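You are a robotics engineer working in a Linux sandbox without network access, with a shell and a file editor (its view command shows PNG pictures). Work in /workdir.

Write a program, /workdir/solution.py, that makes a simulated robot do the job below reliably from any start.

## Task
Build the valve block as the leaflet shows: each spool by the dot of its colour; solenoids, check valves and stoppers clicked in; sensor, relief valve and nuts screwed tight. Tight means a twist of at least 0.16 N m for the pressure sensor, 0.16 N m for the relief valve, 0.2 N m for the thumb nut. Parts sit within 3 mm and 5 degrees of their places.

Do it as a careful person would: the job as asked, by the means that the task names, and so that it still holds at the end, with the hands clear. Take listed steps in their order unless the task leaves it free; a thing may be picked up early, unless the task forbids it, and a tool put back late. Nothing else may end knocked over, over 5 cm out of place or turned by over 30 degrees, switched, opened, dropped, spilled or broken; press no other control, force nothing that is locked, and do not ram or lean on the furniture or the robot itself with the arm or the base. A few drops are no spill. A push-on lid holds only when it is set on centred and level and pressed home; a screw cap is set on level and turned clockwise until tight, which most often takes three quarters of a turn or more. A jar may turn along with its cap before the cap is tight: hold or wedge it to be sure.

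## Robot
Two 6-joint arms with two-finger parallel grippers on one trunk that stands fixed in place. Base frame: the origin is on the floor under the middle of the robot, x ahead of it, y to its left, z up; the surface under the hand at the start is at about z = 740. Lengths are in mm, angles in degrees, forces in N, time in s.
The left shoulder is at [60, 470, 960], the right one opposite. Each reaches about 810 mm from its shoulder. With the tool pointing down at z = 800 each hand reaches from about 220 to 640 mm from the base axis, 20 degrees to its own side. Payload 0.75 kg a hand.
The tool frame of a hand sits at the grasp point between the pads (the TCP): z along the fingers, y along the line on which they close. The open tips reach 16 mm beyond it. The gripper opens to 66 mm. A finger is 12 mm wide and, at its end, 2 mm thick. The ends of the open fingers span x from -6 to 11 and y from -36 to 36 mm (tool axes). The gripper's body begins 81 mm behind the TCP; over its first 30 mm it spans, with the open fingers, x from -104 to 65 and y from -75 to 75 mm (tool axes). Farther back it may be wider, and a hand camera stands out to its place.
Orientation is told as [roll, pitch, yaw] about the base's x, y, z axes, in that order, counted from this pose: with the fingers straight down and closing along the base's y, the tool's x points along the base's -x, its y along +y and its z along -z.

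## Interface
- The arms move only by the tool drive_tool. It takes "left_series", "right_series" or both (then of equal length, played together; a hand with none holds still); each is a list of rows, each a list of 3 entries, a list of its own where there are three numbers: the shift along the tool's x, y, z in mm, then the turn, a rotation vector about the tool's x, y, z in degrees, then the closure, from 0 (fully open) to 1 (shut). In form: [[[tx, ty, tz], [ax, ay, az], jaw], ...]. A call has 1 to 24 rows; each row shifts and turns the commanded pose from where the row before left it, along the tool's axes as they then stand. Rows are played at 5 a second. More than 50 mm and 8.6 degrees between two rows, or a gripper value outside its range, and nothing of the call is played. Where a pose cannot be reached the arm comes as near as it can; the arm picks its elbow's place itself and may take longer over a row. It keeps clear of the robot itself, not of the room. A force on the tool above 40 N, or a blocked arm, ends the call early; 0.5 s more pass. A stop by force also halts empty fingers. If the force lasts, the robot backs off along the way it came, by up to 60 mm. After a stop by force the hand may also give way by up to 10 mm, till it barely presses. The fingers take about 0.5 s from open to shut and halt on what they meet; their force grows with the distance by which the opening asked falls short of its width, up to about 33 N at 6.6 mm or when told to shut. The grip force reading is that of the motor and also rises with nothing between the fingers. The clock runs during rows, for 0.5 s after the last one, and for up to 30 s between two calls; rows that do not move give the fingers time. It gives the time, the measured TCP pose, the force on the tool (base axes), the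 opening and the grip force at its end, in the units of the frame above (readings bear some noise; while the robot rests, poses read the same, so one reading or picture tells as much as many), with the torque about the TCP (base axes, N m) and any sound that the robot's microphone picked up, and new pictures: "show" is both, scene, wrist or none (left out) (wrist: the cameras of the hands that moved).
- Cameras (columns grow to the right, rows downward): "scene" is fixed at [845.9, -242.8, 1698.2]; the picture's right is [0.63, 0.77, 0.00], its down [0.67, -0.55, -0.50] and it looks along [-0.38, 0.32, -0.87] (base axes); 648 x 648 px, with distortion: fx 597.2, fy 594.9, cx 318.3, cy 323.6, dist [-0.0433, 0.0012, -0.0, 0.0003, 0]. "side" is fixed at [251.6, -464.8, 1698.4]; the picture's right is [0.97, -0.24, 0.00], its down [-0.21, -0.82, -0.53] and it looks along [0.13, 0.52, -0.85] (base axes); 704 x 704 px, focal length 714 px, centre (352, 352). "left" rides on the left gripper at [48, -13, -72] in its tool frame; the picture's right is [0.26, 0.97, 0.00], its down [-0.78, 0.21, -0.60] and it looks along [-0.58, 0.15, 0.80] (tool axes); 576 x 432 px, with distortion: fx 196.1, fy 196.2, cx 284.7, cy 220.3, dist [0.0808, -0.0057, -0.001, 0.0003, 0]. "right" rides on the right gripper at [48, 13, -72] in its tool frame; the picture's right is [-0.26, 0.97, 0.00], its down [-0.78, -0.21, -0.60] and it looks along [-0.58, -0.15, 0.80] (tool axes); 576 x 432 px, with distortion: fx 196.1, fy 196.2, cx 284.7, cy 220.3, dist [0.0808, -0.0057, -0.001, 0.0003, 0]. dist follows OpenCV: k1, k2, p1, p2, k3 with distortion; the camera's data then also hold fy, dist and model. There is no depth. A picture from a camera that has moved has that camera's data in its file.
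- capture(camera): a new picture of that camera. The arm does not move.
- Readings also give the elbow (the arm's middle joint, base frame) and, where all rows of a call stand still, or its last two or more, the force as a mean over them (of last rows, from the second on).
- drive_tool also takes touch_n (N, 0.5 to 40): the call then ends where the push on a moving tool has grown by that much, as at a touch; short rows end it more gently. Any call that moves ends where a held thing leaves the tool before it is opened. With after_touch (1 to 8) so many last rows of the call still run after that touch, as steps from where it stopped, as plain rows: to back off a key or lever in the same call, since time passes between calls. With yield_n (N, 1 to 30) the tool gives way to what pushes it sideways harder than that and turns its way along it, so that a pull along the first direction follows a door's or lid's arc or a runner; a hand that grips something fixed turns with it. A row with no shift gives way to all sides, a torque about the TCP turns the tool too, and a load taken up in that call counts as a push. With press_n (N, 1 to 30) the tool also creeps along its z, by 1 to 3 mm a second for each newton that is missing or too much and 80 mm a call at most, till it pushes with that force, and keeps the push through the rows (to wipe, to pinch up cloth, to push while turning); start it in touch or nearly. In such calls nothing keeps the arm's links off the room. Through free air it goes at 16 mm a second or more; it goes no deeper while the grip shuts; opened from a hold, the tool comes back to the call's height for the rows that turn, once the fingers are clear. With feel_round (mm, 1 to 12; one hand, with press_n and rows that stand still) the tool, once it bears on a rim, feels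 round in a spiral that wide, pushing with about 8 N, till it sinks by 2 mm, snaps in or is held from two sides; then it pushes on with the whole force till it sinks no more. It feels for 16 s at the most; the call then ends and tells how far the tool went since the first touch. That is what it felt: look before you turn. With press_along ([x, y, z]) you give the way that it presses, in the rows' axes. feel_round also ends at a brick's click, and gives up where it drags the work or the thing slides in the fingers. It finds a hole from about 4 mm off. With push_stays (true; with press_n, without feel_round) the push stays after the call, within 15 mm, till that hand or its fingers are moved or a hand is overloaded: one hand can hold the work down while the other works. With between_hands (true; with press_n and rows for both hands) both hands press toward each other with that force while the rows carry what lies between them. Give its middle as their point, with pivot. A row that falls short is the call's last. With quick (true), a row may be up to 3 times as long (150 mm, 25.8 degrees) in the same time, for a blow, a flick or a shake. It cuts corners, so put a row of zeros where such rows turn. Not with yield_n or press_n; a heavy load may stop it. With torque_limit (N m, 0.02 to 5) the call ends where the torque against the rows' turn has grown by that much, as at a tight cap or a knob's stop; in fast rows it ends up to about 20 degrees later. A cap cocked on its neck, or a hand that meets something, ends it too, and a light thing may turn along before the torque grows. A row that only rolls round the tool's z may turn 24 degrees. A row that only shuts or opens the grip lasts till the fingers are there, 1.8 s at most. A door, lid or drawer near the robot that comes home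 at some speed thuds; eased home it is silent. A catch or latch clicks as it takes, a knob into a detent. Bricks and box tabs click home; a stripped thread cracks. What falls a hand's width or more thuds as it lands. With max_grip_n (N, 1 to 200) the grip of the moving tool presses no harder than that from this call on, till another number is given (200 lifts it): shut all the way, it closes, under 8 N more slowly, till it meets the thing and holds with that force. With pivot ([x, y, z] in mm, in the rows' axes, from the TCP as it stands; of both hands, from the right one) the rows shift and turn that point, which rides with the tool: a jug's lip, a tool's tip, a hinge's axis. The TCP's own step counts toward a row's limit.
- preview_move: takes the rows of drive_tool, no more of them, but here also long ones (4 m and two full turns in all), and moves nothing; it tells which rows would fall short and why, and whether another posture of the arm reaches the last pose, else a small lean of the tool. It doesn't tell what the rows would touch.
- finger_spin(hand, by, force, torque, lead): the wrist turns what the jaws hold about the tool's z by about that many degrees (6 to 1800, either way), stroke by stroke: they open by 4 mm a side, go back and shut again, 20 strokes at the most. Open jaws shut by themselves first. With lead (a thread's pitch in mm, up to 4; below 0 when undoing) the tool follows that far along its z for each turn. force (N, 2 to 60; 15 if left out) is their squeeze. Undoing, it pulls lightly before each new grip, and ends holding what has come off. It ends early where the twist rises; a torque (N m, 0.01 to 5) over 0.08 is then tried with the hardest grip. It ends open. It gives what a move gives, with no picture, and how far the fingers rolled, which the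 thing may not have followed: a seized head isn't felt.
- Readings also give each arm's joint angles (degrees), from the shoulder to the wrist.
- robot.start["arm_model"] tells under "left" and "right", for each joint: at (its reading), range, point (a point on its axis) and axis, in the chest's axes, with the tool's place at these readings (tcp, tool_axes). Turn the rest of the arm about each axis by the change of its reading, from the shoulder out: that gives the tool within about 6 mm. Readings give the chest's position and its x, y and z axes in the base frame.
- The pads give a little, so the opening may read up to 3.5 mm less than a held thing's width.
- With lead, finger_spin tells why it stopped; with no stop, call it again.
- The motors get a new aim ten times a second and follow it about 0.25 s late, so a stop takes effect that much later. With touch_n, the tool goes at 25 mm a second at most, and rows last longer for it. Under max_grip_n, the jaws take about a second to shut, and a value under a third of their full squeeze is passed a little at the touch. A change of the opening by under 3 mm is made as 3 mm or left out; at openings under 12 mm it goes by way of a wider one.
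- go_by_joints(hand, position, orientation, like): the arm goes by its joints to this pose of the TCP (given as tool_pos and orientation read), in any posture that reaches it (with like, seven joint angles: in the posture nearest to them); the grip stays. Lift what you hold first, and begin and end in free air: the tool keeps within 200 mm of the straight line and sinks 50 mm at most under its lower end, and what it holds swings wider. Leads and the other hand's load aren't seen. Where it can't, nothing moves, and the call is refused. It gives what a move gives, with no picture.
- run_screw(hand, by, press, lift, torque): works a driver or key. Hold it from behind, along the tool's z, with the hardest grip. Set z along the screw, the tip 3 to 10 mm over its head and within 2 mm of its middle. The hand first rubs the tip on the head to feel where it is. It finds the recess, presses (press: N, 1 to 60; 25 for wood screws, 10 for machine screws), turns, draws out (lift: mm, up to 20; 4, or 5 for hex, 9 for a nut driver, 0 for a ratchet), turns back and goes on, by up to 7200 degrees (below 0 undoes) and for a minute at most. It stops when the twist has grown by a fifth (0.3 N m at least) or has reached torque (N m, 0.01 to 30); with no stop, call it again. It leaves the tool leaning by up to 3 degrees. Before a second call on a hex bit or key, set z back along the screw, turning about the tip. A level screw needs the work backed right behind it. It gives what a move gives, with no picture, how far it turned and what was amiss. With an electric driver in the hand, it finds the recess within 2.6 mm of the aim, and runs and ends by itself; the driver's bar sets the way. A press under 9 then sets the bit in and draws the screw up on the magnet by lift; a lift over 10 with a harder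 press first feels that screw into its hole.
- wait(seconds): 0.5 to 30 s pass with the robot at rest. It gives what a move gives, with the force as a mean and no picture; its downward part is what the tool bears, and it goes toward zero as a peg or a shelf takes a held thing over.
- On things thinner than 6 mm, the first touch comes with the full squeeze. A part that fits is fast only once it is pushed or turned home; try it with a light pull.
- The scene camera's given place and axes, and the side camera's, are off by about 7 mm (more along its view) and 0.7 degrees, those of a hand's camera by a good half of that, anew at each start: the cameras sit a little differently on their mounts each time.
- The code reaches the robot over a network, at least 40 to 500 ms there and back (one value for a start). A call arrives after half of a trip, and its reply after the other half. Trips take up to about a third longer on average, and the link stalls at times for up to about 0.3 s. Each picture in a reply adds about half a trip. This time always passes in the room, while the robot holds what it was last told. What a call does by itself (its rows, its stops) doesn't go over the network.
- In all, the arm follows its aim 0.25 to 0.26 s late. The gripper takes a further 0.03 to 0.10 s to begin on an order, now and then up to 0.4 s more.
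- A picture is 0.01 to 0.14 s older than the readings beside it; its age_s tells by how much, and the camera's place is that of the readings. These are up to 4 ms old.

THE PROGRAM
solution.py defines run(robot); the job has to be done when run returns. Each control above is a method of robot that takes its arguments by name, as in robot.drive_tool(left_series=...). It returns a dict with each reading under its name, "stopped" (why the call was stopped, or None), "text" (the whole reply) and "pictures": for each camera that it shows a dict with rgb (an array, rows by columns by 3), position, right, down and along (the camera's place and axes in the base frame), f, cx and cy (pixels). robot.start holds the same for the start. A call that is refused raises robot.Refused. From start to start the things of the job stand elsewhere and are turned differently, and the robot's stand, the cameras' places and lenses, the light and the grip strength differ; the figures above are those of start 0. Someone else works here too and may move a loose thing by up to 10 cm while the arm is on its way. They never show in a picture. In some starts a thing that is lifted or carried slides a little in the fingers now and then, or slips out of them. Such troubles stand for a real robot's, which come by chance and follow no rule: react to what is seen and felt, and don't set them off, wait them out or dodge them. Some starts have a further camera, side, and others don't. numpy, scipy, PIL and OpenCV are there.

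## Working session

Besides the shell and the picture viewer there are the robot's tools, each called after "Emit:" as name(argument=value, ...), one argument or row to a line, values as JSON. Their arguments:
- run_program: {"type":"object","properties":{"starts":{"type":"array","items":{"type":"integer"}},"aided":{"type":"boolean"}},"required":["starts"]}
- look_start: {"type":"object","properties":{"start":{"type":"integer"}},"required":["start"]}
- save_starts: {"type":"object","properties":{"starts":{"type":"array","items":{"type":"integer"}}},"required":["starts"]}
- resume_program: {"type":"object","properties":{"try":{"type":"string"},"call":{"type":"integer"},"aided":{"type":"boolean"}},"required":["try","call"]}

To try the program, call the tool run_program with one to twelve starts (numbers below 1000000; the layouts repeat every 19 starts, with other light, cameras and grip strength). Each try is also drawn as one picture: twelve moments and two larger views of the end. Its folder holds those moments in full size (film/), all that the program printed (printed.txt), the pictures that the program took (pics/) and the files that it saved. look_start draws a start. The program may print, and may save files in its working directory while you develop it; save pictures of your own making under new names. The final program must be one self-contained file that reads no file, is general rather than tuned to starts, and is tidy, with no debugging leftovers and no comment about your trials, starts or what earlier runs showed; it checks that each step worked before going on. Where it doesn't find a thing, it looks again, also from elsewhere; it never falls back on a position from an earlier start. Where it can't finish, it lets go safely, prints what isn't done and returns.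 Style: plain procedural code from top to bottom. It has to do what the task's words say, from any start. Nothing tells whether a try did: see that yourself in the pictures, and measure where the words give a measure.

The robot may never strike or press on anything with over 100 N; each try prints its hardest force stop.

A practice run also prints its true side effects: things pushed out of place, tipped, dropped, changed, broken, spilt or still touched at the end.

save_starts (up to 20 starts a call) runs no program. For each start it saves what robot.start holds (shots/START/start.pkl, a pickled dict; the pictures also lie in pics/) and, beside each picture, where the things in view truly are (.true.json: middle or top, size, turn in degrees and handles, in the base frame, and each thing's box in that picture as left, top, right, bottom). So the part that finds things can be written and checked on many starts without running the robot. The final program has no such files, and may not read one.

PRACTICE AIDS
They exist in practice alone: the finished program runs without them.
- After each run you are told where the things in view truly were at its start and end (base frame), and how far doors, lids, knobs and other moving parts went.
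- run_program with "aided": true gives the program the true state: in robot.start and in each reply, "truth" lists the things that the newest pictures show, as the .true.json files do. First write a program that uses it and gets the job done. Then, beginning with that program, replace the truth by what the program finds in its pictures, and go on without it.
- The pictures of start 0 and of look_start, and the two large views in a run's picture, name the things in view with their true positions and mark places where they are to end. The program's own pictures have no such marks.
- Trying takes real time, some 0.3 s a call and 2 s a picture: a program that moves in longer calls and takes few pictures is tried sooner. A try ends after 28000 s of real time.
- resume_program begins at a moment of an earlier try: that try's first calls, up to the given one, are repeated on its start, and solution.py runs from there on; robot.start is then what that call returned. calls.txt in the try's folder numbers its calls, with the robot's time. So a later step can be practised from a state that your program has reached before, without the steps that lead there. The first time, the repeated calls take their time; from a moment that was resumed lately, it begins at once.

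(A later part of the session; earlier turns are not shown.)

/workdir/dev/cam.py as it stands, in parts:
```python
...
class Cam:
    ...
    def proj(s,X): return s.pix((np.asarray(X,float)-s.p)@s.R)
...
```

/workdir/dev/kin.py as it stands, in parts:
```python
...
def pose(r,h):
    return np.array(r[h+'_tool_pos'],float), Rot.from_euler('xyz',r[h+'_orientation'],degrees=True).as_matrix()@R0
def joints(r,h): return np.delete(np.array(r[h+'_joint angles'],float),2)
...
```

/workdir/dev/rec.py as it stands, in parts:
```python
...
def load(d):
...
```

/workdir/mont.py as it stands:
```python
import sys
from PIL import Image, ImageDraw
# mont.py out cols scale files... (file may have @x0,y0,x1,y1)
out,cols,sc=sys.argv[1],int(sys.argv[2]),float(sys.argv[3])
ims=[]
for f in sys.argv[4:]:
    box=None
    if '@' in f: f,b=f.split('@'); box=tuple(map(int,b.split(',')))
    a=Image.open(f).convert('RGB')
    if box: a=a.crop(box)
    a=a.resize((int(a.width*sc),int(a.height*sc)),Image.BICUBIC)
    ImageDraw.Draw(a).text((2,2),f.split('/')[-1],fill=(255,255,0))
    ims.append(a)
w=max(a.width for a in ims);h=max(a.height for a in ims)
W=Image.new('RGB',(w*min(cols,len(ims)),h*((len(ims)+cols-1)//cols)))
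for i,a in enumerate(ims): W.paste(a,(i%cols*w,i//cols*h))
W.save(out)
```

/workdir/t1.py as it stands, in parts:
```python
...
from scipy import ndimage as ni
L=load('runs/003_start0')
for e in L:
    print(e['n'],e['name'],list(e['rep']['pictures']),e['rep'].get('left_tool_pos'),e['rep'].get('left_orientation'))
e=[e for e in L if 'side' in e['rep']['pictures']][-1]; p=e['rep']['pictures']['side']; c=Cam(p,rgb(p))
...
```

View /workdir/v/a.png

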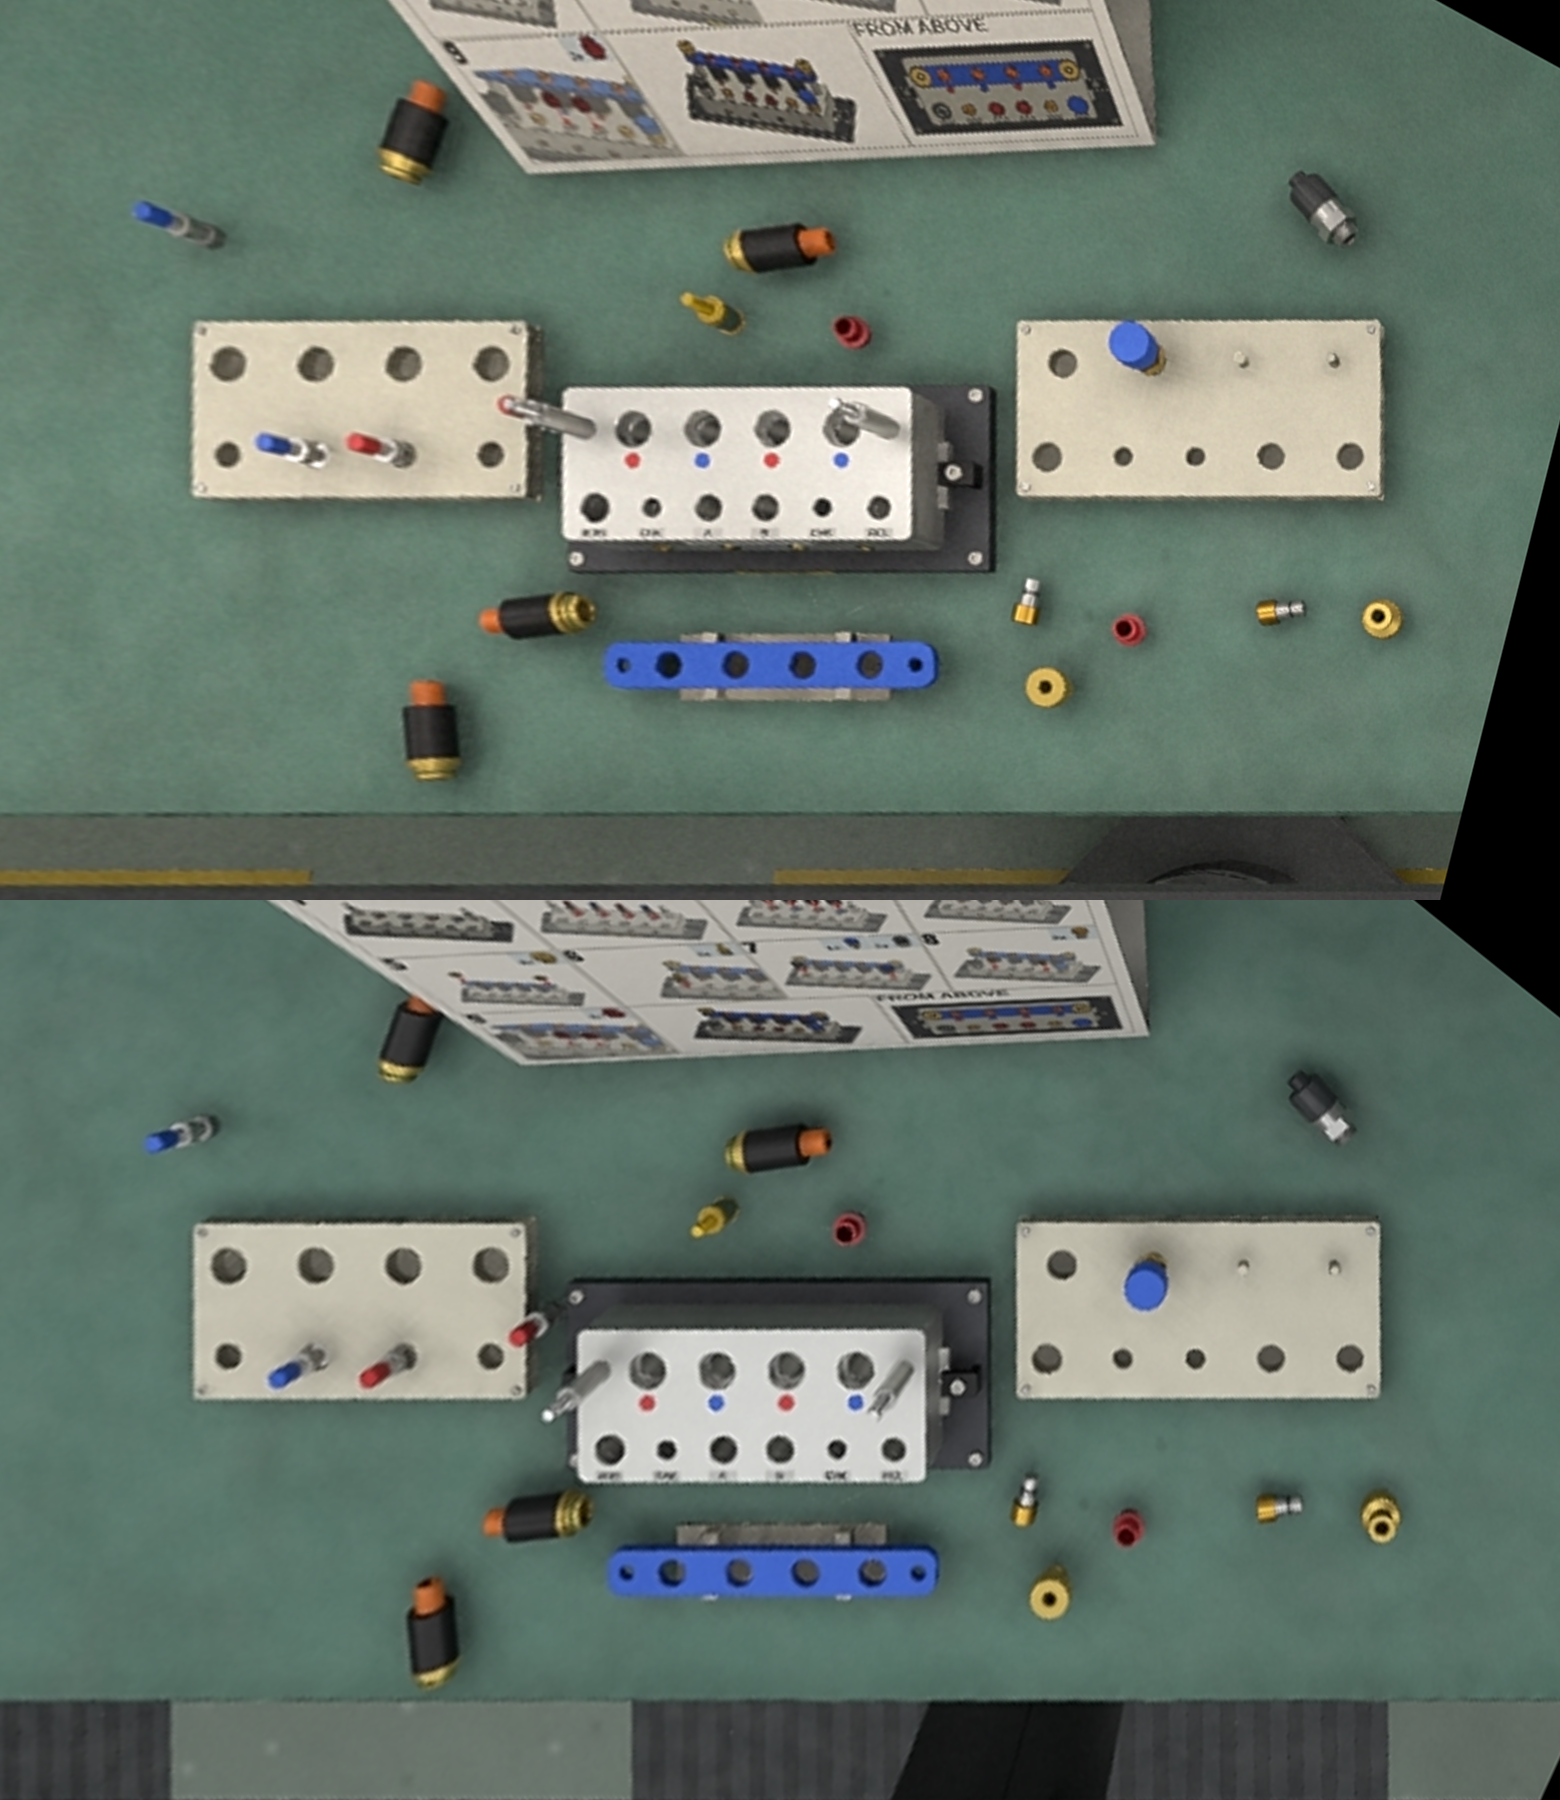

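```bash
cd /workdir; cat > t2.py <<'E'
import sys; sys.path.insert(0,'dev')
from cam import *; from rec import *; from kin import *; import pickle
from scipy import ndimage as ni
from scipy.optimize import least_squares
np.set_printoptions(precision=2,suppress=True,linewidth=170)
# circles: x,y,z,r,kind ; relative to (strap x+130, strap y, 0)
ZT=790
C=[(2,y,ZT,4.5,'dot') for y in (66,22,-22,-66)]+[(23,y,ZT,11.2,'hole') for y in (66,22,-22,-66)]+[(-27,y,ZT,r,'hole') for y,r in ((90,9),(54,6),(18,8.5),(-18,8.5),(-54,6),(-90,7.5))]
C+=[(10,y,755,8,'hole') for y in (188,246,304,362)]+[(70,y,755,11.5,'hole') for y in (188,246,304,362)]
C+=[(8,y,755,r,'hole') for y,r in ((-178,9.5),(-228,6.5),(-278,6.5),(-328,9),(-378,9))]+[(72,-188,755,9.5,'hole')]
C+=[(-130,y,762,r,'shole') for y,r in ((96,4.5),(66,8.7),(22,8.7),(-22,8.7),(-66,8.7),(-96,4.5))]
G=np.array([c[:4] for c in C],float); K=[c[4] for c in C]
th=np.linspace(0,2*np.pi,24,endpoint=False); U=np.stack([np.cos(th),np.sin(th),0*th],1)
def samp(im,uv):
    sh=uv.shape[:-1]; u=uv.reshape(-1,uv.shape[-2],2).astype(np.float32)
    return cv2.remap(im,u[...,0],u[...,1],cv2.INTER_LINEAR,borderMode=cv2.BORDER_REPLICATE).reshape(sh+im.shape[2:])
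def feat(c):
    f=c.img.astype(np.float32); return f[...,1], f[...,2], f.max(2)
def coarse(c,B):
    g,b,mx=feat(c); lg=np.log(cv2.GaussianBlur(g,(0,0),1)+10); best=(-1,)
    fin=cv2.dilate((cv2.GaussianBlur(mx,(0,0),1.5)<38).astype(np.float32),np.ones((3,3)))
    R=c.R.copy(); g0=G[:14]
    Pi=B+g0[:,None,:3]+U[None,::2]*g0[:,None,3:]*.6; Po=B+g0[:,None,:3]+U[None,::2]*(g0[:,None,3:]+2.5)
    p0=c.p.copy();bp=np.zeros(6)
    rng=np.random.default_rng(0)
    def sc(x):
        c.R=Rot.from_rotvec(x[:3],degrees=True).as_matrix()@R; c.p=p0+x[3:]
        a,o=c.proj(Pi),c.proj(Po); ok=(a[...,0]>0)&(a[...,0]<575)&(a[...,1]>0)&(a[...,1]<431)&(samp(fin,a)<.5)
        return (np.clip(samp(lg,o)-samp(lg,a),-.3,.5)*ok).mean(1).clip(-1,1).__pow__(3).sum()
    cand=[np.array([a,b,d,0,0,0.]) for a in np.arange(-8,8.1,1.5) for b in np.arange(-8,8.1,1.5) for d in (-3,0,3)]
    cand=sorted(cand,key=lambda x:-sc(x))[:5]; out=[]
    for x in cand:
        s=sc(x)
        for i in range(400):
            y=x+rng.normal(size=6)*[1,1,1,3,3,3]*rng.choice([.15,.5]); t=sc(y)
            if t>s: x,s=y,t
        out.append((s,x))
    s,x=max(out,key=lambda a:a[0]); sc(x); return s
def edges(c,B,G,w,sel):
    g,b,mx=feat(c); res=[]
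    for i in sel:
        P=B+G[i,:3]+U*G[i,3]
        if ((P-c.p)@c.R)[:,2].min()<30: continue
        uv=c.proj(P); t=np.roll(uv,-1,0)-np.roll(uv,1,0); n=np.stack([t[:,1],-t[:,0]],1); n/=np.linalg.norm(n,axis=1)[:,None]
        n*=np.sign(((uv-uv.mean(0))*n).sum(1))[:,None]
        if np.linalg.norm(t,axis=1).min()<1.2: continue
        o=np.arange(-w-1,w+1.01,.25); S=uv[:,None]+n[:,None]*o[None,:,None]
        v=samp(b if K[i]=='shole' else g,S); m=samp(mx,S)
        d=ni.gaussian_filter1d(v,2.5,axis=1,order=1)[:,4:-4]; k=d.argmax(1)
        for j in range(len(P)):
            if 0<k[j]<d.shape[1]-1 and d[j,k[j]]>2 and m[j].min()>(20 if K[i]!='dot' else 60) and m[j,-4:].min()>80 and (S[j]>2).all() and (S[j]<np.array(c.img.shape[1::-1])-3).all():
                a,b_,e=d[j,k[j]-1:k[j]+2]; off=o[4+k[j]]+.25*.5*(a-e)/(a-2*b_+e)
                res.append((i,j,*(uv[j]+n[j]*off),*n[j]))
    return np.array(res).reshape(-1,6)
def resid(c,B,G,E):
    i=E[:,0].astype(int); P=B+G[i,:3]+U[E[:,1].astype(int)]*G[i,3:]
    return ((c.proj(P)-E[:,2:4])*E[:,4:6]).sum(1)
def setp(c,b,x): c.R=Rot.from_rotvec(x[:3],degrees=True).as_matrix()@b[0]; c.p=b[1]+x[3:]
def refine(c,B,G,ws,sel):
    for w in ws:
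        E=edges(c,B,G,w,sel); b=(c.R.copy(),c.p.copy())
        if len(E)<30: return E
        def f(x): setp(c,b,x); return resid(c,B,G,E)
        x=least_squares(f,np.zeros(6),loss='cauchy',f_scale=.5).x; f(x)
    return E
if __name__=='__main__':
  V=[]
  for run in ('003_start0','003_start2','003_start8','003_start15'):
    L=load('runs/'+run); st=[t for t in L[0]['rep']['truth'] if 'strap' in t['name']][0]['centre']; B=np.array([round(st[0],-1)+130,st[1],0.])
    for e in L[1:]:
        for h,p in e['rep']['pictures'].items():
            if h not in SIDE: continue
            c=Cam(p,rgb(p)); c.R0,c.p0=c.R.copy(),c.p.copy(); s=coarse(c,B); E=refine(c,B,G,(4,3,2),range(14))
            r=resid(c,B,G,E) if len(E) else np.ones(1)*9
            print(run,e['n'],h,'%.2f'%s,len(E),'%.2f'%np.median(abs(r)),c.p-c.p0,Rot.from_matrix(c.R@c.R0.T).as_rotvec(degrees=True))
            V.append(dict(run=run,e=e,h=h,c=c,B=B,ok=len(E)>100 and np.median(abs(r))<.6))
  pickle.dump(V,open('V.pkl','wb'))
E
time python3 t2.py | awk 'NR%2==1'
```

```text
003_start0 5 left 1.40 296 0.46 [16.06  3.58  0.37] [-3.07  3.38  1.06]
003_start0 7 left 1.45 296 0.70 [ 9.24  3.57 -1.33] [-3.72  1.29  1.76]
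003_start0 9 left 1.56 296 0.38 [ 5.16  3.99 -6.52] [-3.99  2.27  1.71]
003_start0 11 left 1.56 294 0.36 [ 1.42  7.3  -7.47] [-3.99  1.79  1.78]
003_start0 13 left 1.56 304 0.39 [ 6.04  5.75 -6.86] [-4.19  2.57  1.3 ]
003_start0 15 left 1.42 293 0.43 [11.65  1.25 -1.71] [-1.65  2.14  1.47]
003_start0 17 left 1.65 333 0.34 [16.   11.52 -0.56] [-3.44  1.51  2.63]
003_start0 19 left 1.07 188 0.70 [ 8.84  2.68 -0.72] [-2.42  1.96  1.88]
003_start0 22 right 1.68 330 0.37 [ 3.77 -0.64 -4.39] [ 1.04  0.87 -2.34]
003_start2 7 right 1.38 298 0.40 [  4.46   2.17 -13.62] [-1.66 -2.14  6.21]
003_start2 9 right 1.46 303 0.66 [  2.92  -3.47 -11.11] [-1.9  -2.75  7.89]
003_start2 11 right 1.56 302 0.39 [10.32  2.12 -9.1 ] [-1.39 -3.55  7.16]
003_start2 13 right 1.58 323 0.37 [ 8.16  8.95 -6.03] [-2.02 -3.69  7.1 ]
003_start2 15 right 1.53 303 0.39 [ 9.47  0.91 -9.55] [-1.16 -3.65  6.87]
003_start2 17 right 1.51 302 0.47 [ -3.41   5.03 -14.38] [-3.44 -3.56  7.18]
003_start2 19 right 1.61 332 0.46 [ -9.14   9.38 -14.41] [-3.11 -5.8   6.34]
003_start2 21 right 0.95 168 0.53 [ -4.33  -1.22 -12.19] [-4.1  -5.95  7.76]
003_start8 5 left 1.54 309 0.49 [10.5  -1.46 -5.9 ] [1.39 1.22 3.89]
003_start8 7 left 1.52 275 0.63 [ 5.4   0.12 -5.83] [-0.24 -0.51  3.86]
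003_start8 9 left 1.57 300 0.41 [ 2.77  2.8  -8.09] [-1.2  -0.72  4.15]
003_start8 11 left 1.57 295 0.38 [-0.08  4.48 -7.01] [-1.37 -1.47  4.26]
003_start8 13 left 1.55 306 0.38 [ 4.19  3.45 -7.92] [-1.15 -0.32  4.12]
003_start8 15 left 1.46 297 0.42 [ 6.6  -3.01 -7.4 ] [ 0.97 -0.17  3.97]
003_start8 17 left 1.66 326 0.46 [ 8.9   0.88 -6.75] [-0.25  3.17  2.95]
003_start8 19 left 1.18 190 0.60 [ 1.47 -0.56 -6.59] [-1.92 -2.23  3.56]
003_start8 22 right 1.62 333 0.40 [ 5.96  6.8  -3.56] [-1.75 -0.35  0.23]
003_start15 6 left 1.01 222 0.37 [-4.57 -5.57 -9.85] [-1.98 -2.62  0.78]
003_start15 8 left 1.13 288 0.43 [-3.36 -0.69 -3.26] [-1.31 -2.22  0.33]
003_start15 10 left 1.17 250 0.37 [ 5.17 -1.5  -2.4 ] [-1.37 -0.5   0.5 ]
003_start15 13 right 1.13 238 0.46 [ 5.86 -2.05 -4.55] [ 4.   -0.45 -0.9 ]
003_start15 15 right 1.60 326 0.39 [ 2.33 -1.09 -4.65] [ 3.32  1.27 -0.68]
003_start15 17 right 1.26 251 0.36 [ 1.09 -9.99 -0.91] [ 2.92 -0.11 -2.07]
real	0m32.541s
user	0m32.238s
sys	0m0.428s
```

```bash
cd /workdir; cat > t3.py <<'E'
from t2 import *
from scipy.sparse import lil_matrix
V=[v for v in pickle.load(open('V.pkl','rb'))]
G=G.copy(); N=len(G)
def sel(v): return [i for i in range(N) if not(K[i]=='shole' and v['run']=='003_start8')]
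grp=np.array([0]*14+[1]*8+[2]*6+[3]*6)
for it,w in enumerate((6,5,4,3,2,2)):
    Es=[edges(v['c'],v['B'],G,w,sel(v)) for v in V]; use=[k for k,E in enumerate(Es) if len(E)>80]
    bs=[(v['c'].R.copy(),v['c'].p.copy()) for v in V]; G0=G.copy()
    def geo(x):
        g=G0.copy(); g[:,[0,1,3]]+=x[:3*N].reshape(N,3); g[:,2]+=x[3*N:3*N+4][grp]; return g
    n0=3*N+4
    def f(x):
        g=geo(x); o=[]
        for j,k in enumerate(use):
            setp(V[k]['c'],bs[k],x[n0+6*j:n0+6*j+6]); o.append(resid(V[k]['c'],V[k]['B'],g,Es[k]))
        pri=[g[14:18,0]-10,g[14:18,1]-[188,246,304,362],g[28:,0]+130,[g[28:,1].mean(),g[28,2]-762,g[14,2]-g[22,2]],g[22:27,0]-8,g[22:27,1]-[-178,-228,-278,-328,-378],g[4:8,0]-g[4:8,0].mean()]
        return np.concatenate(o+[np.concatenate(pri)*1.])
    x=np.zeros(n0+6*len(use))
    for k_ in range(4):
        r=f(x); J=np.zeros((len(r),len(x)),np.float32); rows_=np.concatenate([np.full(len(Es[k]),j) for j,k in enumerate(use)]); m=len(rows_)
        for a in range(n0):
            d=np.zeros(len(x)); d[a]=1e-3; J[:,a]=(f(x+d)-r)/1e-3
        for a in range(6):
            d=np.zeros(len(x)); d[n0+a::6]=1e-3; J[np.arange(m),n0+6*rows_+a]=((f(x+d)-r)/1e-3)[:m]
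        W=1/(1+(r/(w/4))**2); W[m:]=300
        x-=np.linalg.solve((J.T@(J*W[:,None].astype(np.float32))).astype(float)+.01*np.eye(len(x)),J.T@(W*r))
    r=f(x); G=geo(x); print(w,len(r),np.median(abs(r)))
for g,k in zip(G,K): print(g,k)
for v,E in zip(V,Es): v['E']=E; v['ok']=len(E)>100 and np.median(abs(resid(v['c'],v['B'],G,E)))<.4
print(sum(v['ok'] for v in V),len(V))
pickle.dump((V,G),open('V2.pkl','wb'))
E
time python3 t3.py
```

```text
6 24947 0.267943516069683
5 27640 0.20126125761846436
4 28530 0.19289487726580878
3 28503 0.18566860455625023
2 28504 0.17848133928476578
2 28486 0.17870208891533357
[ -2.95  67.41 796.81   4.87] dot
[ -2.96  23.42 796.81   4.89] dot
[ -2.96 -20.61 796.81   4.84] dot
[ -2.95 -64.66 796.81   4.9 ] dot
[ 16.97  67.3  796.81  11.93] hole
[ 16.96  23.4  796.81  11.97] hole
[ 16.95 -20.58 796.81  11.98] hole
[ 16.97 -64.59 796.81  11.94] hole
[-32.97  91.24 796.81   9.61] hole
[-32.92  55.32 796.81   6.14] hole
[-32.97  19.41 796.81   8.74] hole
[-32.99 -16.56 796.81   8.74] hole
[-33.02 -52.52 796.81   6.1 ] hole
[-33.   -88.33 796.81   7.43] hole
[  9.99 188.1  757.17   8.36] hole
[ 10.   245.98 757.17   8.47] hole
[ 10.   303.99 757.17   8.33] hole
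[ 10.   361.98 757.17   8.29] hole
[ 69.73 188.38 757.17  11.69] hole
[ 69.72 246.09 757.17  11.61] hole
[ 69.73 304.11 757.17  11.54] hole
[ 69.79 361.83 757.17  11.44] hole
[   7.99 -178.1   757.16    9.46] hole
[   8.01 -228.06  757.16    6.07] hole
[   8.   -277.94  757.16    6.54] hole
[   7.99 -327.91  757.16    8.4 ] hole
[   8.   -378.04  757.16    8.13] hole
[  69.9  -188.39  757.16    9.4 ] hole
[-130.     89.36  762.      0.58] shole
[-129.98   67.18  762.      8.82] shole
[-130.    23.3  762.     9. ] shole
[-130.01  -20.68  762.      9.08] shole
[-130.01  -64.52  762.      8.88] shole
[-129.98  -94.64  762.     -4.59] shole
63 63
real	0m41.918s
user	0m46.468s
sys	0m2.340s
```

```bash
cd /workdir; cat > t4.py <<'E'
from t2 import *
V,G=pickle.load(open('V2.pkl','rb'))
M={}
for h in SIDE:
  for run in sorted({v['run'] for v in V}):
    ms=[];rs=[]
    for v in V:
        if v['h']==h and v['run']==run:
            p,A=pose(v['e']['rep'],h); ms.append(A.T@(v['c'].p0-p)); rs.append(A.T@v['c'].R0)
    Rm=Rot.from_matrix(rs).mean(); M[h,run]=(np.mean(ms,0),Rm.as_matrix())
    print(h,run,np.mean(ms,0),np.std(ms,0),Rm.as_rotvec(degrees=True),v['c'].f,v['c'].c,v['c'].d) if len(ms)>3 else 0
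def grav(h,q):
    p,A,ax,pt=fk(h,q,True); el,wr=pt[2],pt[3]
    ms=[(.8,(pt[0]+el)/2,1),(.7,(el+wr)/2,2),(.9,wr+.4*(p-wr)-15*A[:,0],5)]
    return np.array([sum(np.cross(c-pt[j],[0,0,-9.81e-3*m])@ax[j] for m,c,l in ms if l>=j) for j in range(6)])
for (h,run),(mp,mR) in M.items():
    vs=[v for v in V if v['h']==h and v['run']==run]
    if len(vs)<10: continue
    qs=[]
    for v in vs:
        A=v['c'].R0@mR.T; p=v['c'].p0-A@mp; qs.append(ik(h,p,A))
    ts=[grav(h,q) for q in qs]
    def cam(x,q,t,mode):
        p,A=fk(h,q+x[:6]+x[12:18]*t); return p+A@(mp+x[6:9]),A@Rot.from_rotvec(x[9:12],degrees=True).as_matrix()@mR
    def res(x):
        o=[]
        for v,q,t in zip(vs,qs,ts):
            p,R=cam(x,q,t,0); o.append(np.r_[p+x[18:21]-v['c'].p+[0,1.4,.8],Rot.from_matrix(R@v['c'].R.T).as_rotvec(degrees=True)*3])
        return np.array(o)
    for sg in (1e-3,2):
        s=least_squares(lambda x:np.r_[res(x).ravel(),x[:6]/4,x[6:9]/3,x[9:12]/.4,x[12:18]/sg,x[18:21]/1],np.zeros(21)); x=s.x
        print(h,run,'off',x[:6],'mount',x[6:12],'sag',x[12:18],'base',x[18:],'\n    rms',res(x).std(0)/[1,1,1,3,3,3])
    if run=='003_start0':
        for v,q,t in zip(vs,qs,ts):
            A=v['c'].R@(Rot.from_rotvec(x[9:12],degrees=True).as_matrix()@mR).T; p=v['c'].p-[0,1.4,.8]-A@(mp+x[6:9]); 
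            print(q.round(0),ik(h,p,A)-q,t[1:],(q-ik(h,*v['e']['note']['cmd'])).round(1))
E
time python3 t4.py
```

```text
left 003_start0 [ 48.63 -12.66 -71.42] [0.65 0.67 0.24] [-31.16 -23.91  72.37] [196.1 196.2] [284.7 220.3] [ 0.08 -0.01 -0.    0.    0.  ]
left 003_start15 [ 48.28 -12.65 -71.16] [0.62 0.61 0.07] [-31.15 -24.    72.49] [196.1 196.2] [284.7 220.3] [ 0.08 -0.01 -0.    0.    0.  ]
left 003_start8 [ 48.33 -13.31 -71.05] [0.87 0.77 0.24] [-31.17 -23.98  72.47] [196.1 196.2] [284.7 220.3] [ 0.08 -0.01 -0.    0.    0.  ]
right 003_start15 [ 48.43  12.82 -72.36] [0.5  0.85 0.18] [-25.66 -33.38 100.86] [196.1 196.2] [284.7 220.3] [ 0.08 -0.01 -0.    0.    0.  ]
right 003_start2 [ 48.59  12.6  -72.73] [0.39 0.54 0.27] [-25.63 -33.4  100.77] [196.1 196.2] [284.7 220.3] [ 0.08 -0.01 -0.    0.    0.  ]
left 003_start0 off [-1.33 -0.23 -0.09  3.7   0.17 -0.5 ] mount [-2.44 -0.88 -1.17  0.12 -0.14  0.03] sag [-0.  0. -0. -0. -0.  0.] base [-0.46  1.08 -0.6 ] 
    rms [0.33 0.25 0.3  0.09 0.15 0.08]
left 003_start0 off [-1.34 -0.35  0.81  3.69  0.17 -0.51] mount [-2.32 -0.9  -1.35  0.13 -0.12  0.03] sag [-0.    0.02 -0.25 -0.21 -0.46  0.02] base [-0.52  1.05 -0.64] 
    rms [0.36 0.23 0.28 0.08 0.12 0.09]
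[ 40.  52.  39.   9. 101.  41.] [-1.45 -0.62  0.86  3.73 -0.29 -0.71] [ 8.99  3.63 -0.03 -0.04 -0.  ] [-0.1  0.2 -0.4 -0.4  0.4 -0.1]
[46. 52. 43. -0. 86. 46.] [-1.31 -0.86  1.15  3.6  -0.64 -0.52] [ 9.1   3.75  0.1   0.09 -0.  ] [ 0.   1.  -1.  -0.3  0.5 -0.3]
[40. 38. 69. -0. 74. 41.] [-1.34 -0.54  0.64  3.57 -0.51 -0.56] [ 8.17  3.61  0.09  0.09 -0.  ] [ 0.   1.5 -1.  -0.3  0.4  0.7]
[39. 33. 75. -0. 72. -6.] [-1.43 -0.35  0.31  3.75 -0.2  -0.69] [ 7.81  3.61 -0.01  0.12 -0.  ] [ 0.4  1.3 -0.8 -0.2  0.5  0.6]
[ 44.  40.  62.  -0.  79. -46.] [-1.39 -0.34  0.27  3.78 -0.04 -0.56] [ 8.38  3.69 -0.09  0.09 -0.  ] [-0.2 -0.3  0.5 -0.2  0.1  0.4]
[ 35.  30.  85.  31.  52. -71.] [-1.37 -0.4   0.27  3.89  0.14 -0.8 ] [ 7.53  3.6  -0.35  0.14  0.  ] [ 0.1  1.1 -0.4 -0.4  0.3  0.4]
[ 44.  40.  60.  -0.  81. -91.] [-1.38 -0.39  0.33  3.73 -0.02 -0.53] [ 8.3   3.62 -0.13 -0.01  0.  ] [-0.1  0.  -0.1 -0.4  0.6  0.5]
[  51.   30.   82.  -19.   58. -120.] [-1.37 -0.46  0.4   3.64 -0.25 -0.4 ] [7.39 3.48 0.09 0.04 0.  ] [-0.2  1.3 -0.7 -0.3  0.8  0.7]
[ 44.  39.  57.  -0.  84. -46.] [-1.42 -0.49  0.52  3.76 -0.19 -0.58] [ 8.38  3.74 -0.09  0.09  0.  ] [ 0.2  0.1 -0.3 -0.3  0.7 -0.2]
[44. 40. 57. -0. 84. 44.] [-1.38 -0.61  0.73  3.66 -0.41 -0.58] [ 8.4   3.75  0.09  0.09 -0.  ] [ 0.1  0.3 -0.4 -0.2  0.3 -0.2]
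[44. 40. 59. -0. 80. 89.] [-1.43 -0.32  0.27  3.73 -0.03 -0.56] [8.31 3.64 0.14 0.01 0.  ] [ 0.1 -0.1 -0.7 -0.4  0.3 -0. ]
[ 44.  40.  59.  -0.  80. 133.] [-1.44 -0.39  0.37  3.75 -0.06 -0.55] [ 8.23  3.54  0.1  -0.09  0.  ] [ 0.1  0.2 -0.6 -0.4  0.3 -0.5]
[32. 29. 91. 46. 48. 94.] [-1.5  -0.14  0.16  4.32  0.37 -1.24] [ 7.22  3.38 -0.26  0.02 -0.  ] [ 0.2  0.9 -0.5 -1.   0.2  1. ]
[30. 47. 57. 38. 89. 71.] [-1.49 -0.28  0.37  3.86  0.21 -0.93] [ 8.57  3.49 -0.33 -0.12 -0.  ] [-0.2 -0.2  0.2 -0.1  0.1  0.4]
[ 49.  33.  78. -23.  55.  60.] [-1.32 -0.53  0.56  3.44 -0.44 -0.2 ] [ 7.87  3.7   0.3   0.2  -0.  ] [-0.1  1.1 -0.4 -0.3  0.3 -0.1]
[44. 42. 58. 13. 95. 43.] [-1.4  -0.54  0.66  3.57 -0.25 -0.75] [ 8.35  3.53 -0.07 -0.09 -0.  ] [ 0.3  0.1 -0.3 -0.4  0.4  0.4]
left 003_start8 off [ 0.02 -0.18 -0.02 -0.12 -0.12  3.87] mount [ 0.53  2.2   0.82 -0.07 -0.05 -0.07] sag [ 0.  0. -0. -0. -0.  0.] base [-0.71  0.61 -0.57] 
    rms [0.42 0.23 0.29 0.09 0.15 0.05]
left 003_start8 off [ 0.01 -0.27  0.23 -0.13 -0.13  3.87] mount [ 0.6   2.19  0.64 -0.06 -0.04 -0.07] sag [ 0.    0.01 -0.07 -0.18 -0.34  0.03] base [-0.73  0.58 -0.62] 
    rms [0.42 0.22 0.3  0.08 0.15 0.06]
right 003_start2 off [ 1.54  0.07  0.34 -4.17 -1.37 -4.84] mount [ 0.56 -1.67  0.52 -0.21 -0.01 -0.02] sag [ 0. -0.  0. -0.  0.  0.] base [-0.42  1.05 -0.21] 
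    rms [0.35 0.34 0.48 0.18 0.14 0.08]
right 003_start2 off [ 1.56  0.41 -0.51 -4.2  -1.41 -4.82] mount [ 0.58 -1.71  0.11 -0.21  0.01 -0.02] sag [ 0.   -0.03  0.23 -0.6   0.19 -0.01] base [-0.47  0.88 -0.25] 
    rms [0.39 0.31 0.43 0.11 0.16 0.08]
real	0m2.775s
user	0m2.791s
sys	0m0.135s
```

```bash
cd /workdir; cat > t5.py <<'E'
from t2 import *
V,G=pickle.load(open('V2.pkl','rb'))
def grav(h,q):
    p,A,ax,pt=fk(h,q,True); el,wr=pt[2],pt[3]
    ms=[(.8,(pt[0]+el)/2,1),(.7,(el+wr)/2,2),(.9,wr+.4*(p-wr)-15*A[:,0],5)]
    return np.array([sum(np.cross(c-pt[j],[0,0,-9.81e-3*m])@ax[j] for m,c,l in ms if l>=j) for j in range(6)])
for h,run in (('left','003_start0'),('left','003_start8'),('right','003_start2')):
    vs=[v for v in V if v['h']==h and v['run']==run]
    ms=[];rs=[]
    for v in vs:
        p,A=fk(h,joints(v['e']['rep'],h)); ms.append(A.T@(v['c'].p0-p)); rs.append(A.T@v['c'].R0)
    mp,mR=np.mean(ms,0),Rot.from_matrix(rs).mean().as_matrix(); print('mount via joints',mp,np.std(ms,0),Rot.from_matrix(rs).as_rotvec(degrees=True).std(0))
    src={'cam':[ik(h,v['c'].p0-v['c'].R0@mR.T@mp,v['c'].R0@mR.T) for v in vs],'tool':[ik(h,*pose(v['e']['rep'],h)) for v in vs],'joint':[joints(v['e']['rep'],h) for v in vs]}
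    src['mean']=np.mean([src[k] for k in src],0)
    for k,qs in src.items():
      ts=[grav(h,q) for q in qs]
      def res(x):
        o=[]
        for v,q,t in zip(vs,qs,ts):
            p,A=fk(h,q+x[:6]+x[12:18]*t); p,R=p+A@(mp+x[6:9]),A@Rot.from_rotvec(x[9:12],degrees=True).as_matrix()@mR
            o.append(np.r_[p+x[18:21]-v['c'].p+[0,1.4,.8],Rot.from_matrix(R@v['c'].R.T).as_rotvec(degrees=True)*3])
        return np.array(o)
      x=least_squares(lambda x:np.r_[res(x).ravel(),x[:6]/4,x[6:9]/3,x[9:12]/.4,x[12:18]/2,x[18:21]/3],np.zeros(21)).x
      print(k,res(x).std(0)/[1,1,1,3,3,3],x[18:],(np.array(qs)-src['joint']).std(0))
    T=[];D=[];Gv=[]
    for v,q in zip(vs,src['mean']):
        r=v['e']['rep']; p,A,ax,pt=fk(h,q,True); F=np.array(r[h+'_mean force']); M=np.array(r[h+'_wrist_torque'])
        T.append([(np.cross(p-pt[j],F)/1000+M)@ax[j] for j in range(6)]); D.append(q-ik(h,*v['e']['note']['cmd'])); Gv.append(grav(h,q))
    T,D,Gv=map(np.array,(T,D,Gv))
    for j in range(6):
        X=np.c_[T[:,j],Gv[:,j]] if 0<j<5 else T[:,j:j+1]; k=np.linalg.lstsq(X,D[:,j],rcond=None)[0]
        print(' j',j,k,'res %.3f'%(X@k-D[:,j]).std(),'tau',T[:,j].min().round(2),T[:,j].max().round(2))
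E
python3 t5.py
```

```text
mount via joints [ 48.44 -12.73 -71.73] [0.8  0.65 0.29] [0.05 0.07 0.06]
cam [0.35 0.19 0.26 0.06 0.11 0.05] [-0.16  2.36 -1.73] [0.05 0.04 0.09 0.04 0.07 0.06]
tool [0.34 0.19 0.23 0.06 0.1  0.06] [-1.13  2.62 -1.57] [0.03 0.05 0.08 0.05 0.06 0.05]
joint [0.38 0.3  0.19 0.06 0.11 0.06] [-1.25  2.57 -1.52] [0. 0. 0. 0. 0. 0.]
mean [0.35 0.21 0.21 0.06 0.1  0.05] [-0.85  2.52 -1.61] [0.03 0.02 0.03 0.03 0.03 0.03]
 j 0 [-0.17] res 0.181 tau -0.27 0.51
 j 1 [-0.74  0.09] res 0.576 tau -0.4 0.61
 j 2 [ 0.35 -0.17] res 0.256 tau -1.17 1.27
 j 3 [-0.76  0.5 ] res 0.158 tau -0.1 0.12
 j 4 [0.13 2.48] res 0.249 tau -0.84 0.89
 j 5 [7.31] res 0.297 tau -0.06 0.06
mount via joints [ 48.32 -13.3  -71.33] [0.9  0.72 0.24] [0.04 0.05 0.03]
cam [0.42 0.17 0.27 0.06 0.14 0.04] [-1.29  0.73 -1.78] [0.06 0.09 0.17 0.03 0.08 0.07]
tool [0.43 0.21 0.18 0.07 0.15 0.04] [-1.67  0.16 -2.22] [0.04 0.04 0.05 0.05 0.05 0.04]
joint [0.46 0.32 0.26 0.05 0.15 0.05] [-1.73 -0.12 -2.49] [0. 0. 0. 0. 0. 0.]
mean [0.42 0.2  0.21 0.06 0.15 0.04] [-1.56  0.26 -2.16] [0.03 0.04 0.07 0.02 0.04 0.03]
 j 0 [-0.22] res 0.248 tau -0.25 0.44
 j 1 [-0.46  0.05] res 0.765 tau -0.41 0.62
 j 2 [ 0.43 -0.08] res 0.619 tau -0.97 1.24
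 j 3 [-0.46  0.21] res 0.201 tau -0.12 0.17
 j 4 [0.09 2.27] res 0.331 tau -0.76 0.83
 j 5 [4.44] res 0.261 tau -0.04 0.08
mount via joints [ 48.58  12.62 -72.95] [0.4  0.57 0.34] [0.11 0.12 0.05]
cam [0.35 0.31 0.41 0.07 0.11 0.07] [-1.99  3.29 -1.49] [0.03 0.05 0.1  0.06 0.05 0.06]
tool [0.4  0.3  0.43 0.07 0.1  0.09] [-2.51  3.34 -1.24] [0.03 0.04 0.08 0.07 0.05 0.07]
joint [0.42 0.37 0.46 0.08 0.11 0.09] [-2.62  3.19 -0.79] [0. 0. 0. 0. 0. 0.]
mean [0.37 0.32 0.42 0.07 0.1  0.08] [-2.37  3.27 -1.17] [0.02 0.02 0.04 0.04 0.02 0.04]
 j 0 [-0.41] res 0.180 tau -0.25 0.36
 j 1 [-1.11  0.1 ] res 0.594 tau -0.26 0.48
 j 2 [ 0.37 -0.16] res 0.257 tau -1.1 1.21
 j 3 [-1.02  0.95] res 0.169 tau -0.08 0.11
 j 4 [0.25 3.8 ] res 0.323 tau -0.76 0.86
 j 5 [9.14] res 0.376 tau -0.07 0.07
```

```bash
cd /workdir; mkdir -p src; cat > src/10_geometry.py <<'E'
# ---------------------------------------------------------------- geometry

def unit(v):
    v = np.asarray(v, float)
    return v / np.maximum(np.linalg.norm(v, axis=-1, keepdims=True), 1e-12)


def about(axis, degrees):
    """Rotation matrices about the coordinate axis 0, 1 or 2."""
    a = np.radians(np.asarray(degrees, float))
    i, j = (axis + 1) % 3, (axis + 2) % 3
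    m = np.zeros(a.shape + (3, 3))
    m[..., axis, axis] = 1
    m[..., i, i] = m[..., j, j] = np.cos(a)
    m[..., j, i] = np.sin(a)
    m[..., i, j] = -np.sin(a)
    return m


def turn(vector):
    """Rotation matrices of rotation vectors in degrees."""
    return Rotation.from_rotvec(np.array(vector, float), degrees=True).as_matrix()


def turn_vector(matrix):
    return Rotation.from_matrix(matrix).as_rotvec(degrees=True)


def back(matrix):
    return np.swapaxes(matrix, -1, -2)


def apply(matrix, vector):
    return (matrix @ np.asarray(vector, float)[..., None])[..., 0]


def cross(a, b):
    return a[..., [1, 2, 0]] * b[..., [2, 0, 1]] - a[..., [2, 0, 1]] * b[..., [1, 2, 0]]


def square_to(axis):
    """Two unit vectors square to an axis and to each other."""
    u = unit(cross(axis, UP if abs(axis[2]) < 0.9 else np.array([1.0, 0, 0])))
    return u, cross(axis, u)


def angle_between(a, b):
    return np.degrees(np.arccos(np.clip(np.sum(unit(a) * unit(b), -1), -1, 1)))


def tool_axes(yaw, pitch=0.0):
    return about(2, yaw) @ about(1, pitch) @ TOOL_DOWN


# ---------------------------------------------------------------- arm kinematics

def arm_points(hand, q):
    """Elbow, wrist, TCP and tool axes at the joint angles q (any number of postures)."""
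    q = np.asarray(q, float)
    s = -SIDE[hand]
    m = about(2, s * q[..., 0]) @ about(1, q[..., 1])
    elbow = STATE["shoulder"][hand] + m @ UPPER_ARM
    m = m @ about(1, q[..., 2] - 90)
    wrist = elbow + m[..., 0] * FOREARM
    m = m @ about(0, s * q[..., 3]) @ about(1, q[..., 4]) @ about(0, s * q[..., 5])
    return elbow, wrist, wrist + m[..., 0] * HAND_LENGTH, m @ FLANGE


def tool_pose(hand, q):
    return arm_points(hand, q)[2:]


def posture(hand, p, axes):
    """Joint angles that give a tool pose, NaN where it lies out of reach."""
    s = -SIDE[hand]
    w = p - HAND_LENGTH * axes[..., 2] - STATE["shoulder"][hand]
    swing = np.degrees(np.arctan2(w[..., 1], w[..., 0]))
    out, up = np.hypot(w[..., 0], w[..., 1]), w[..., 2]
    far, upper = np.hypot(out, up), np.linalg.norm(UPPER_ARM)
    cosine = (upper ** 2 + far ** 2 - FOREARM ** 2) / (2 * upper * far)
    lean = np.arctan2(out, up) - np.arccos(np.where(np.abs(cosine) <= 1, cosine, np.nan))
    droop = np.degrees(np.arctan2(upper * np.cos(lean) - up, out - upper * np.sin(lean)))
    shoulder = np.degrees(lean - np.arctan2(UPPER_ARM[0], UPPER_ARM[2]))
    m = back(about(2, swing) @ about(1, droop)) @ axes @ FLANGE.T
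    return np.stack([s * swing, shoulder, droop - shoulder + 90,
                     s * np.degrees(np.arctan2(m[..., 1, 0], -m[..., 2, 0])),
                     np.degrees(np.arccos(np.clip(m[..., 0, 0], -1, 1))),
                     s * np.degrees(np.arctan2(m[..., 0, 1], m[..., 0, 2]))], -1)


def slack(hand, q):
    """Degrees left to the nearest limit of the usable joint range; negative outside of it."""
    read = q - ARM[hand]["error"][:6]
    room = np.minimum(np.minimum(read, q) - JOINT_LOW, JOINT_HIGH - read).min(-1)
    return np.where(np.isnan(room), -999.0, room)


def camera_pose(hand, read, error):
    """Where a hand's camera truly is, given joint readings and the arm's error terms."""
    p, axes = tool_pose(hand, read + error[..., :6])
    return (p + apply(axes, MOUNT_PLACE[hand] + error[..., 6:9]),
            axes @ turn(error[..., 9:12]) @ MOUNT_AXES[hand])


# ---------------------------------------------------------------- cameras

def pixels(view, c):
    """Pixel of points given in the camera's own axes."""
    depth = np.maximum(c[..., 2], 1e-3)
    x, y = np.clip(c[..., 0] / depth, -3, 3), np.clip(c[..., 1] / depth, -3, 3)
    r = np.minimum(x * x + y * y, 6)
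    k1, k2, p1, p2 = view["dist"][:4]
    gain = 1 + k1 * r + k2 * r * r
    return np.stack([x * gain + 2 * p1 * x * y + p2 * (r + 2 * x * x),
                     y * gain + p1 * (r + 2 * y * y) + 2 * p2 * x * y], -1) * view["f"] + view["centre"]


def project(view, points):
    return pixels(view, (points - view["p"]) @ view["axes"])


def rays(view, uv):
    """Unit directions in the base frame of the lines of sight through pixels."""
    wanted = (np.asarray(uv, float) - view["centre"]) / view["f"]
    c = np.concatenate([wanted, np.ones(wanted.shape[:-1] + (1,))], -1)
    for _ in range(7):
        miss = (pixels(view, c) - view["centre"]) / view["f"] - wanted
        c[..., :2] -= miss / (1 + 2 * view["dist"][0] * (c[..., :2] ** 2).sum(-1, keepdims=True))
    return unit(c) @ view["axes"].T


def on_level(view, uv, z):
    """Where the lines of sight through pixels meet the height z."""
    d = rays(view, uv)
    return view["p"] + d * ((z - view["p"][2]) / np.minimum(d[..., 2], -1e-3))[..., None]


def sample(image, uv, border=0):
    """Interpolated values of an image at any array of pixels."""
    count = uv.size // 2
    grid = np.zeros((count // 1024 + 1, 1024, 2), np.float32)
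    grid.reshape(-1, 2)[:count] = uv.reshape(-1, 2)
    values = cv2.remap(image, grid, None, cv2.INTER_LINEAR, borderValue=(border,) * 4)
    return values.reshape((-1,) + image.shape[2:])[:count].reshape(uv.shape[:-1] + image.shape[2:])


def in_picture(view, uv, margin=0):
    height, width = view["rgb"].shape[:2]
    return ((uv[..., 0] >= margin) & (uv[..., 0] <= width - 1 - margin)
            & (uv[..., 1] >= margin) & (uv[..., 1] <= height - 1 - margin))


E
cat > t6.py <<'E'
from t2 import *
V,G=pickle.load(open('V2.pkl','rb'))
for h in SIDE:
    rs=[];ms=[]
    for v in V:
        if v['h']==h:
            p,A=pose(v['e']['rep'],h); rs.append(A.T@v['c'].R0); ms.append(A.T@(v['c'].p0-p))
    print(h,np.mean(ms,0),Rot.from_matrix(rs).mean().as_rotvec(degrees=True)); print(np.array2string(Rot.from_matrix(rs).mean().as_matrix(),precision=4))
for s in range(0,19,3):
    d=pickle.load(open(f'shots/{s}/start.pkl','rb'))
    for h in SIDE:
        p=d['pictures'][h]; m=d['arm_model'][h]; A=np.array(m['tool_axes']).T
        print(s,h,p['f'],p['cx'],p['cy'],p['dist'][:2],p['rgb'].shape,m['point'][1],A.T@(p['position']-np.array(m['tcp'])-d['chest position']),d['pictures']['scene']['f'],d['pictures']['scene']['rgb'].shape)
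E
python3 t6.py
python3 mont.py v/a.png 4 0.8 $(for s in 1 2 3 4 5 6 7 8 9 10 11 12; do echo shots/$s/pics/000_left.png; done)
```

```text
left [ 48.41 -12.94 -71.25] [-31.16 -23.95  72.43]
[[ 0.2562 -0.7759 -0.5766]
 [ 0.9666  0.2054  0.1531]
 [-0.0004 -0.5965  0.8026]]
right [ 48.56  12.72 -72.65] [-25.63 -33.39 100.8 ]
[[-0.2562 -0.7759 -0.5765]
 [ 0.9666 -0.2052 -0.1534]
 [ 0.0007 -0.5966  0.8026]]
0 left 196.1 284.7 220.3 [ 0.08 -0.01] (432, 576, 3) [60.0, 470.0, 0.0] [ 49.74 -12.11 -71.29] 597.2 (648, 648, 3)
0 right 196.1 284.7 220.3 [ 0.08 -0.01] (432, 576, 3) [60.0, -470.0, 0.0] [ 48.17  12.35 -72.82] 597.2 (648, 648, 3)
3 left 196.1 284.7 220.3 [ 0.08 -0.01] (432, 576, 3) [60.0, 470.0, 0.0] [ 47.92 -11.76 -71.23] 781.4 (648, 648, 3)
3 right 196.1 284.7 220.3 [ 0.08 -0.01] (432, 576, 3) [60.0, -470.0, 0.0] [ 48.98  12.26 -72.9 ] 781.4 (648, 648, 3)
6 left 196.1 284.7 220.3 [ 0.08 -0.01] (432, 576, 3) [60.0, 470.0, 0.0] [ 49.16 -13.55 -71.36] 551.8 (648, 648, 3)
6 right 196.1 284.7 220.3 [ 0.08 -0.01] (432, 576, 3) [60.0, -470.0, 0.0] [ 47.64  12.66 -73.07] 551.8 (648, 648, 3)
9 left 196.1 284.7 220.3 [ 0.08 -0.01] (432, 576, 3) [60.0, 470.0, 0.0] [ 47.31 -12.65 -71.38] 835.8 (648, 648, 3)
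9 right 196.1 284.7 220.3 [ 0.08 -0.01] (432, 576, 3) [60.0, -470.0, 0.0] [ 49.15  13.47 -72.82] 835.8 (648, 648, 3)
12 left 196.1 284.7 220.3 [ 0.08 -0.01] (432, 576, 3) [60.0, 470.0, 0.0] [ 47.11 -12.04 -70.86] 619.3 (648, 648, 3)
12 right 196.1 284.7 220.3 [ 0.08 -0.01] (432, 576, 3) [60.0, -470.0, 0.0] [ 49.62  13.04 -72.87] 619.3 (648, 648, 3)
15 left 196.1 284.7 220.3 [ 0.08 -0.01] (432, 576, 3) [60.0, 470.0, 0.0] [ 47.06 -13.39 -71.36] 648.7 (648, 648, 3)
15 right 196.1 284.7 220.3 [ 0.08 -0.01] (432, 576, 3) [60.0, -470.0, 0.0] [ 48.96  13.6  -72.61] 648.7 (648, 648, 3)
18 left 196.1 284.7 220.3 [ 0.08 -0.01] (432, 576, 3) [60.0, 470.0, 0.0] [ 48.68 -13.68 -71.26] 550.3 (648, 648, 3)
18 right 196.1 284.7 220.3 [ 0.08 -0.01] (432, 576, 3) [60.0, -470.0, 0.0] [ 47.42  13.52 -73.08] 550.3 (648, 648, 3)
```

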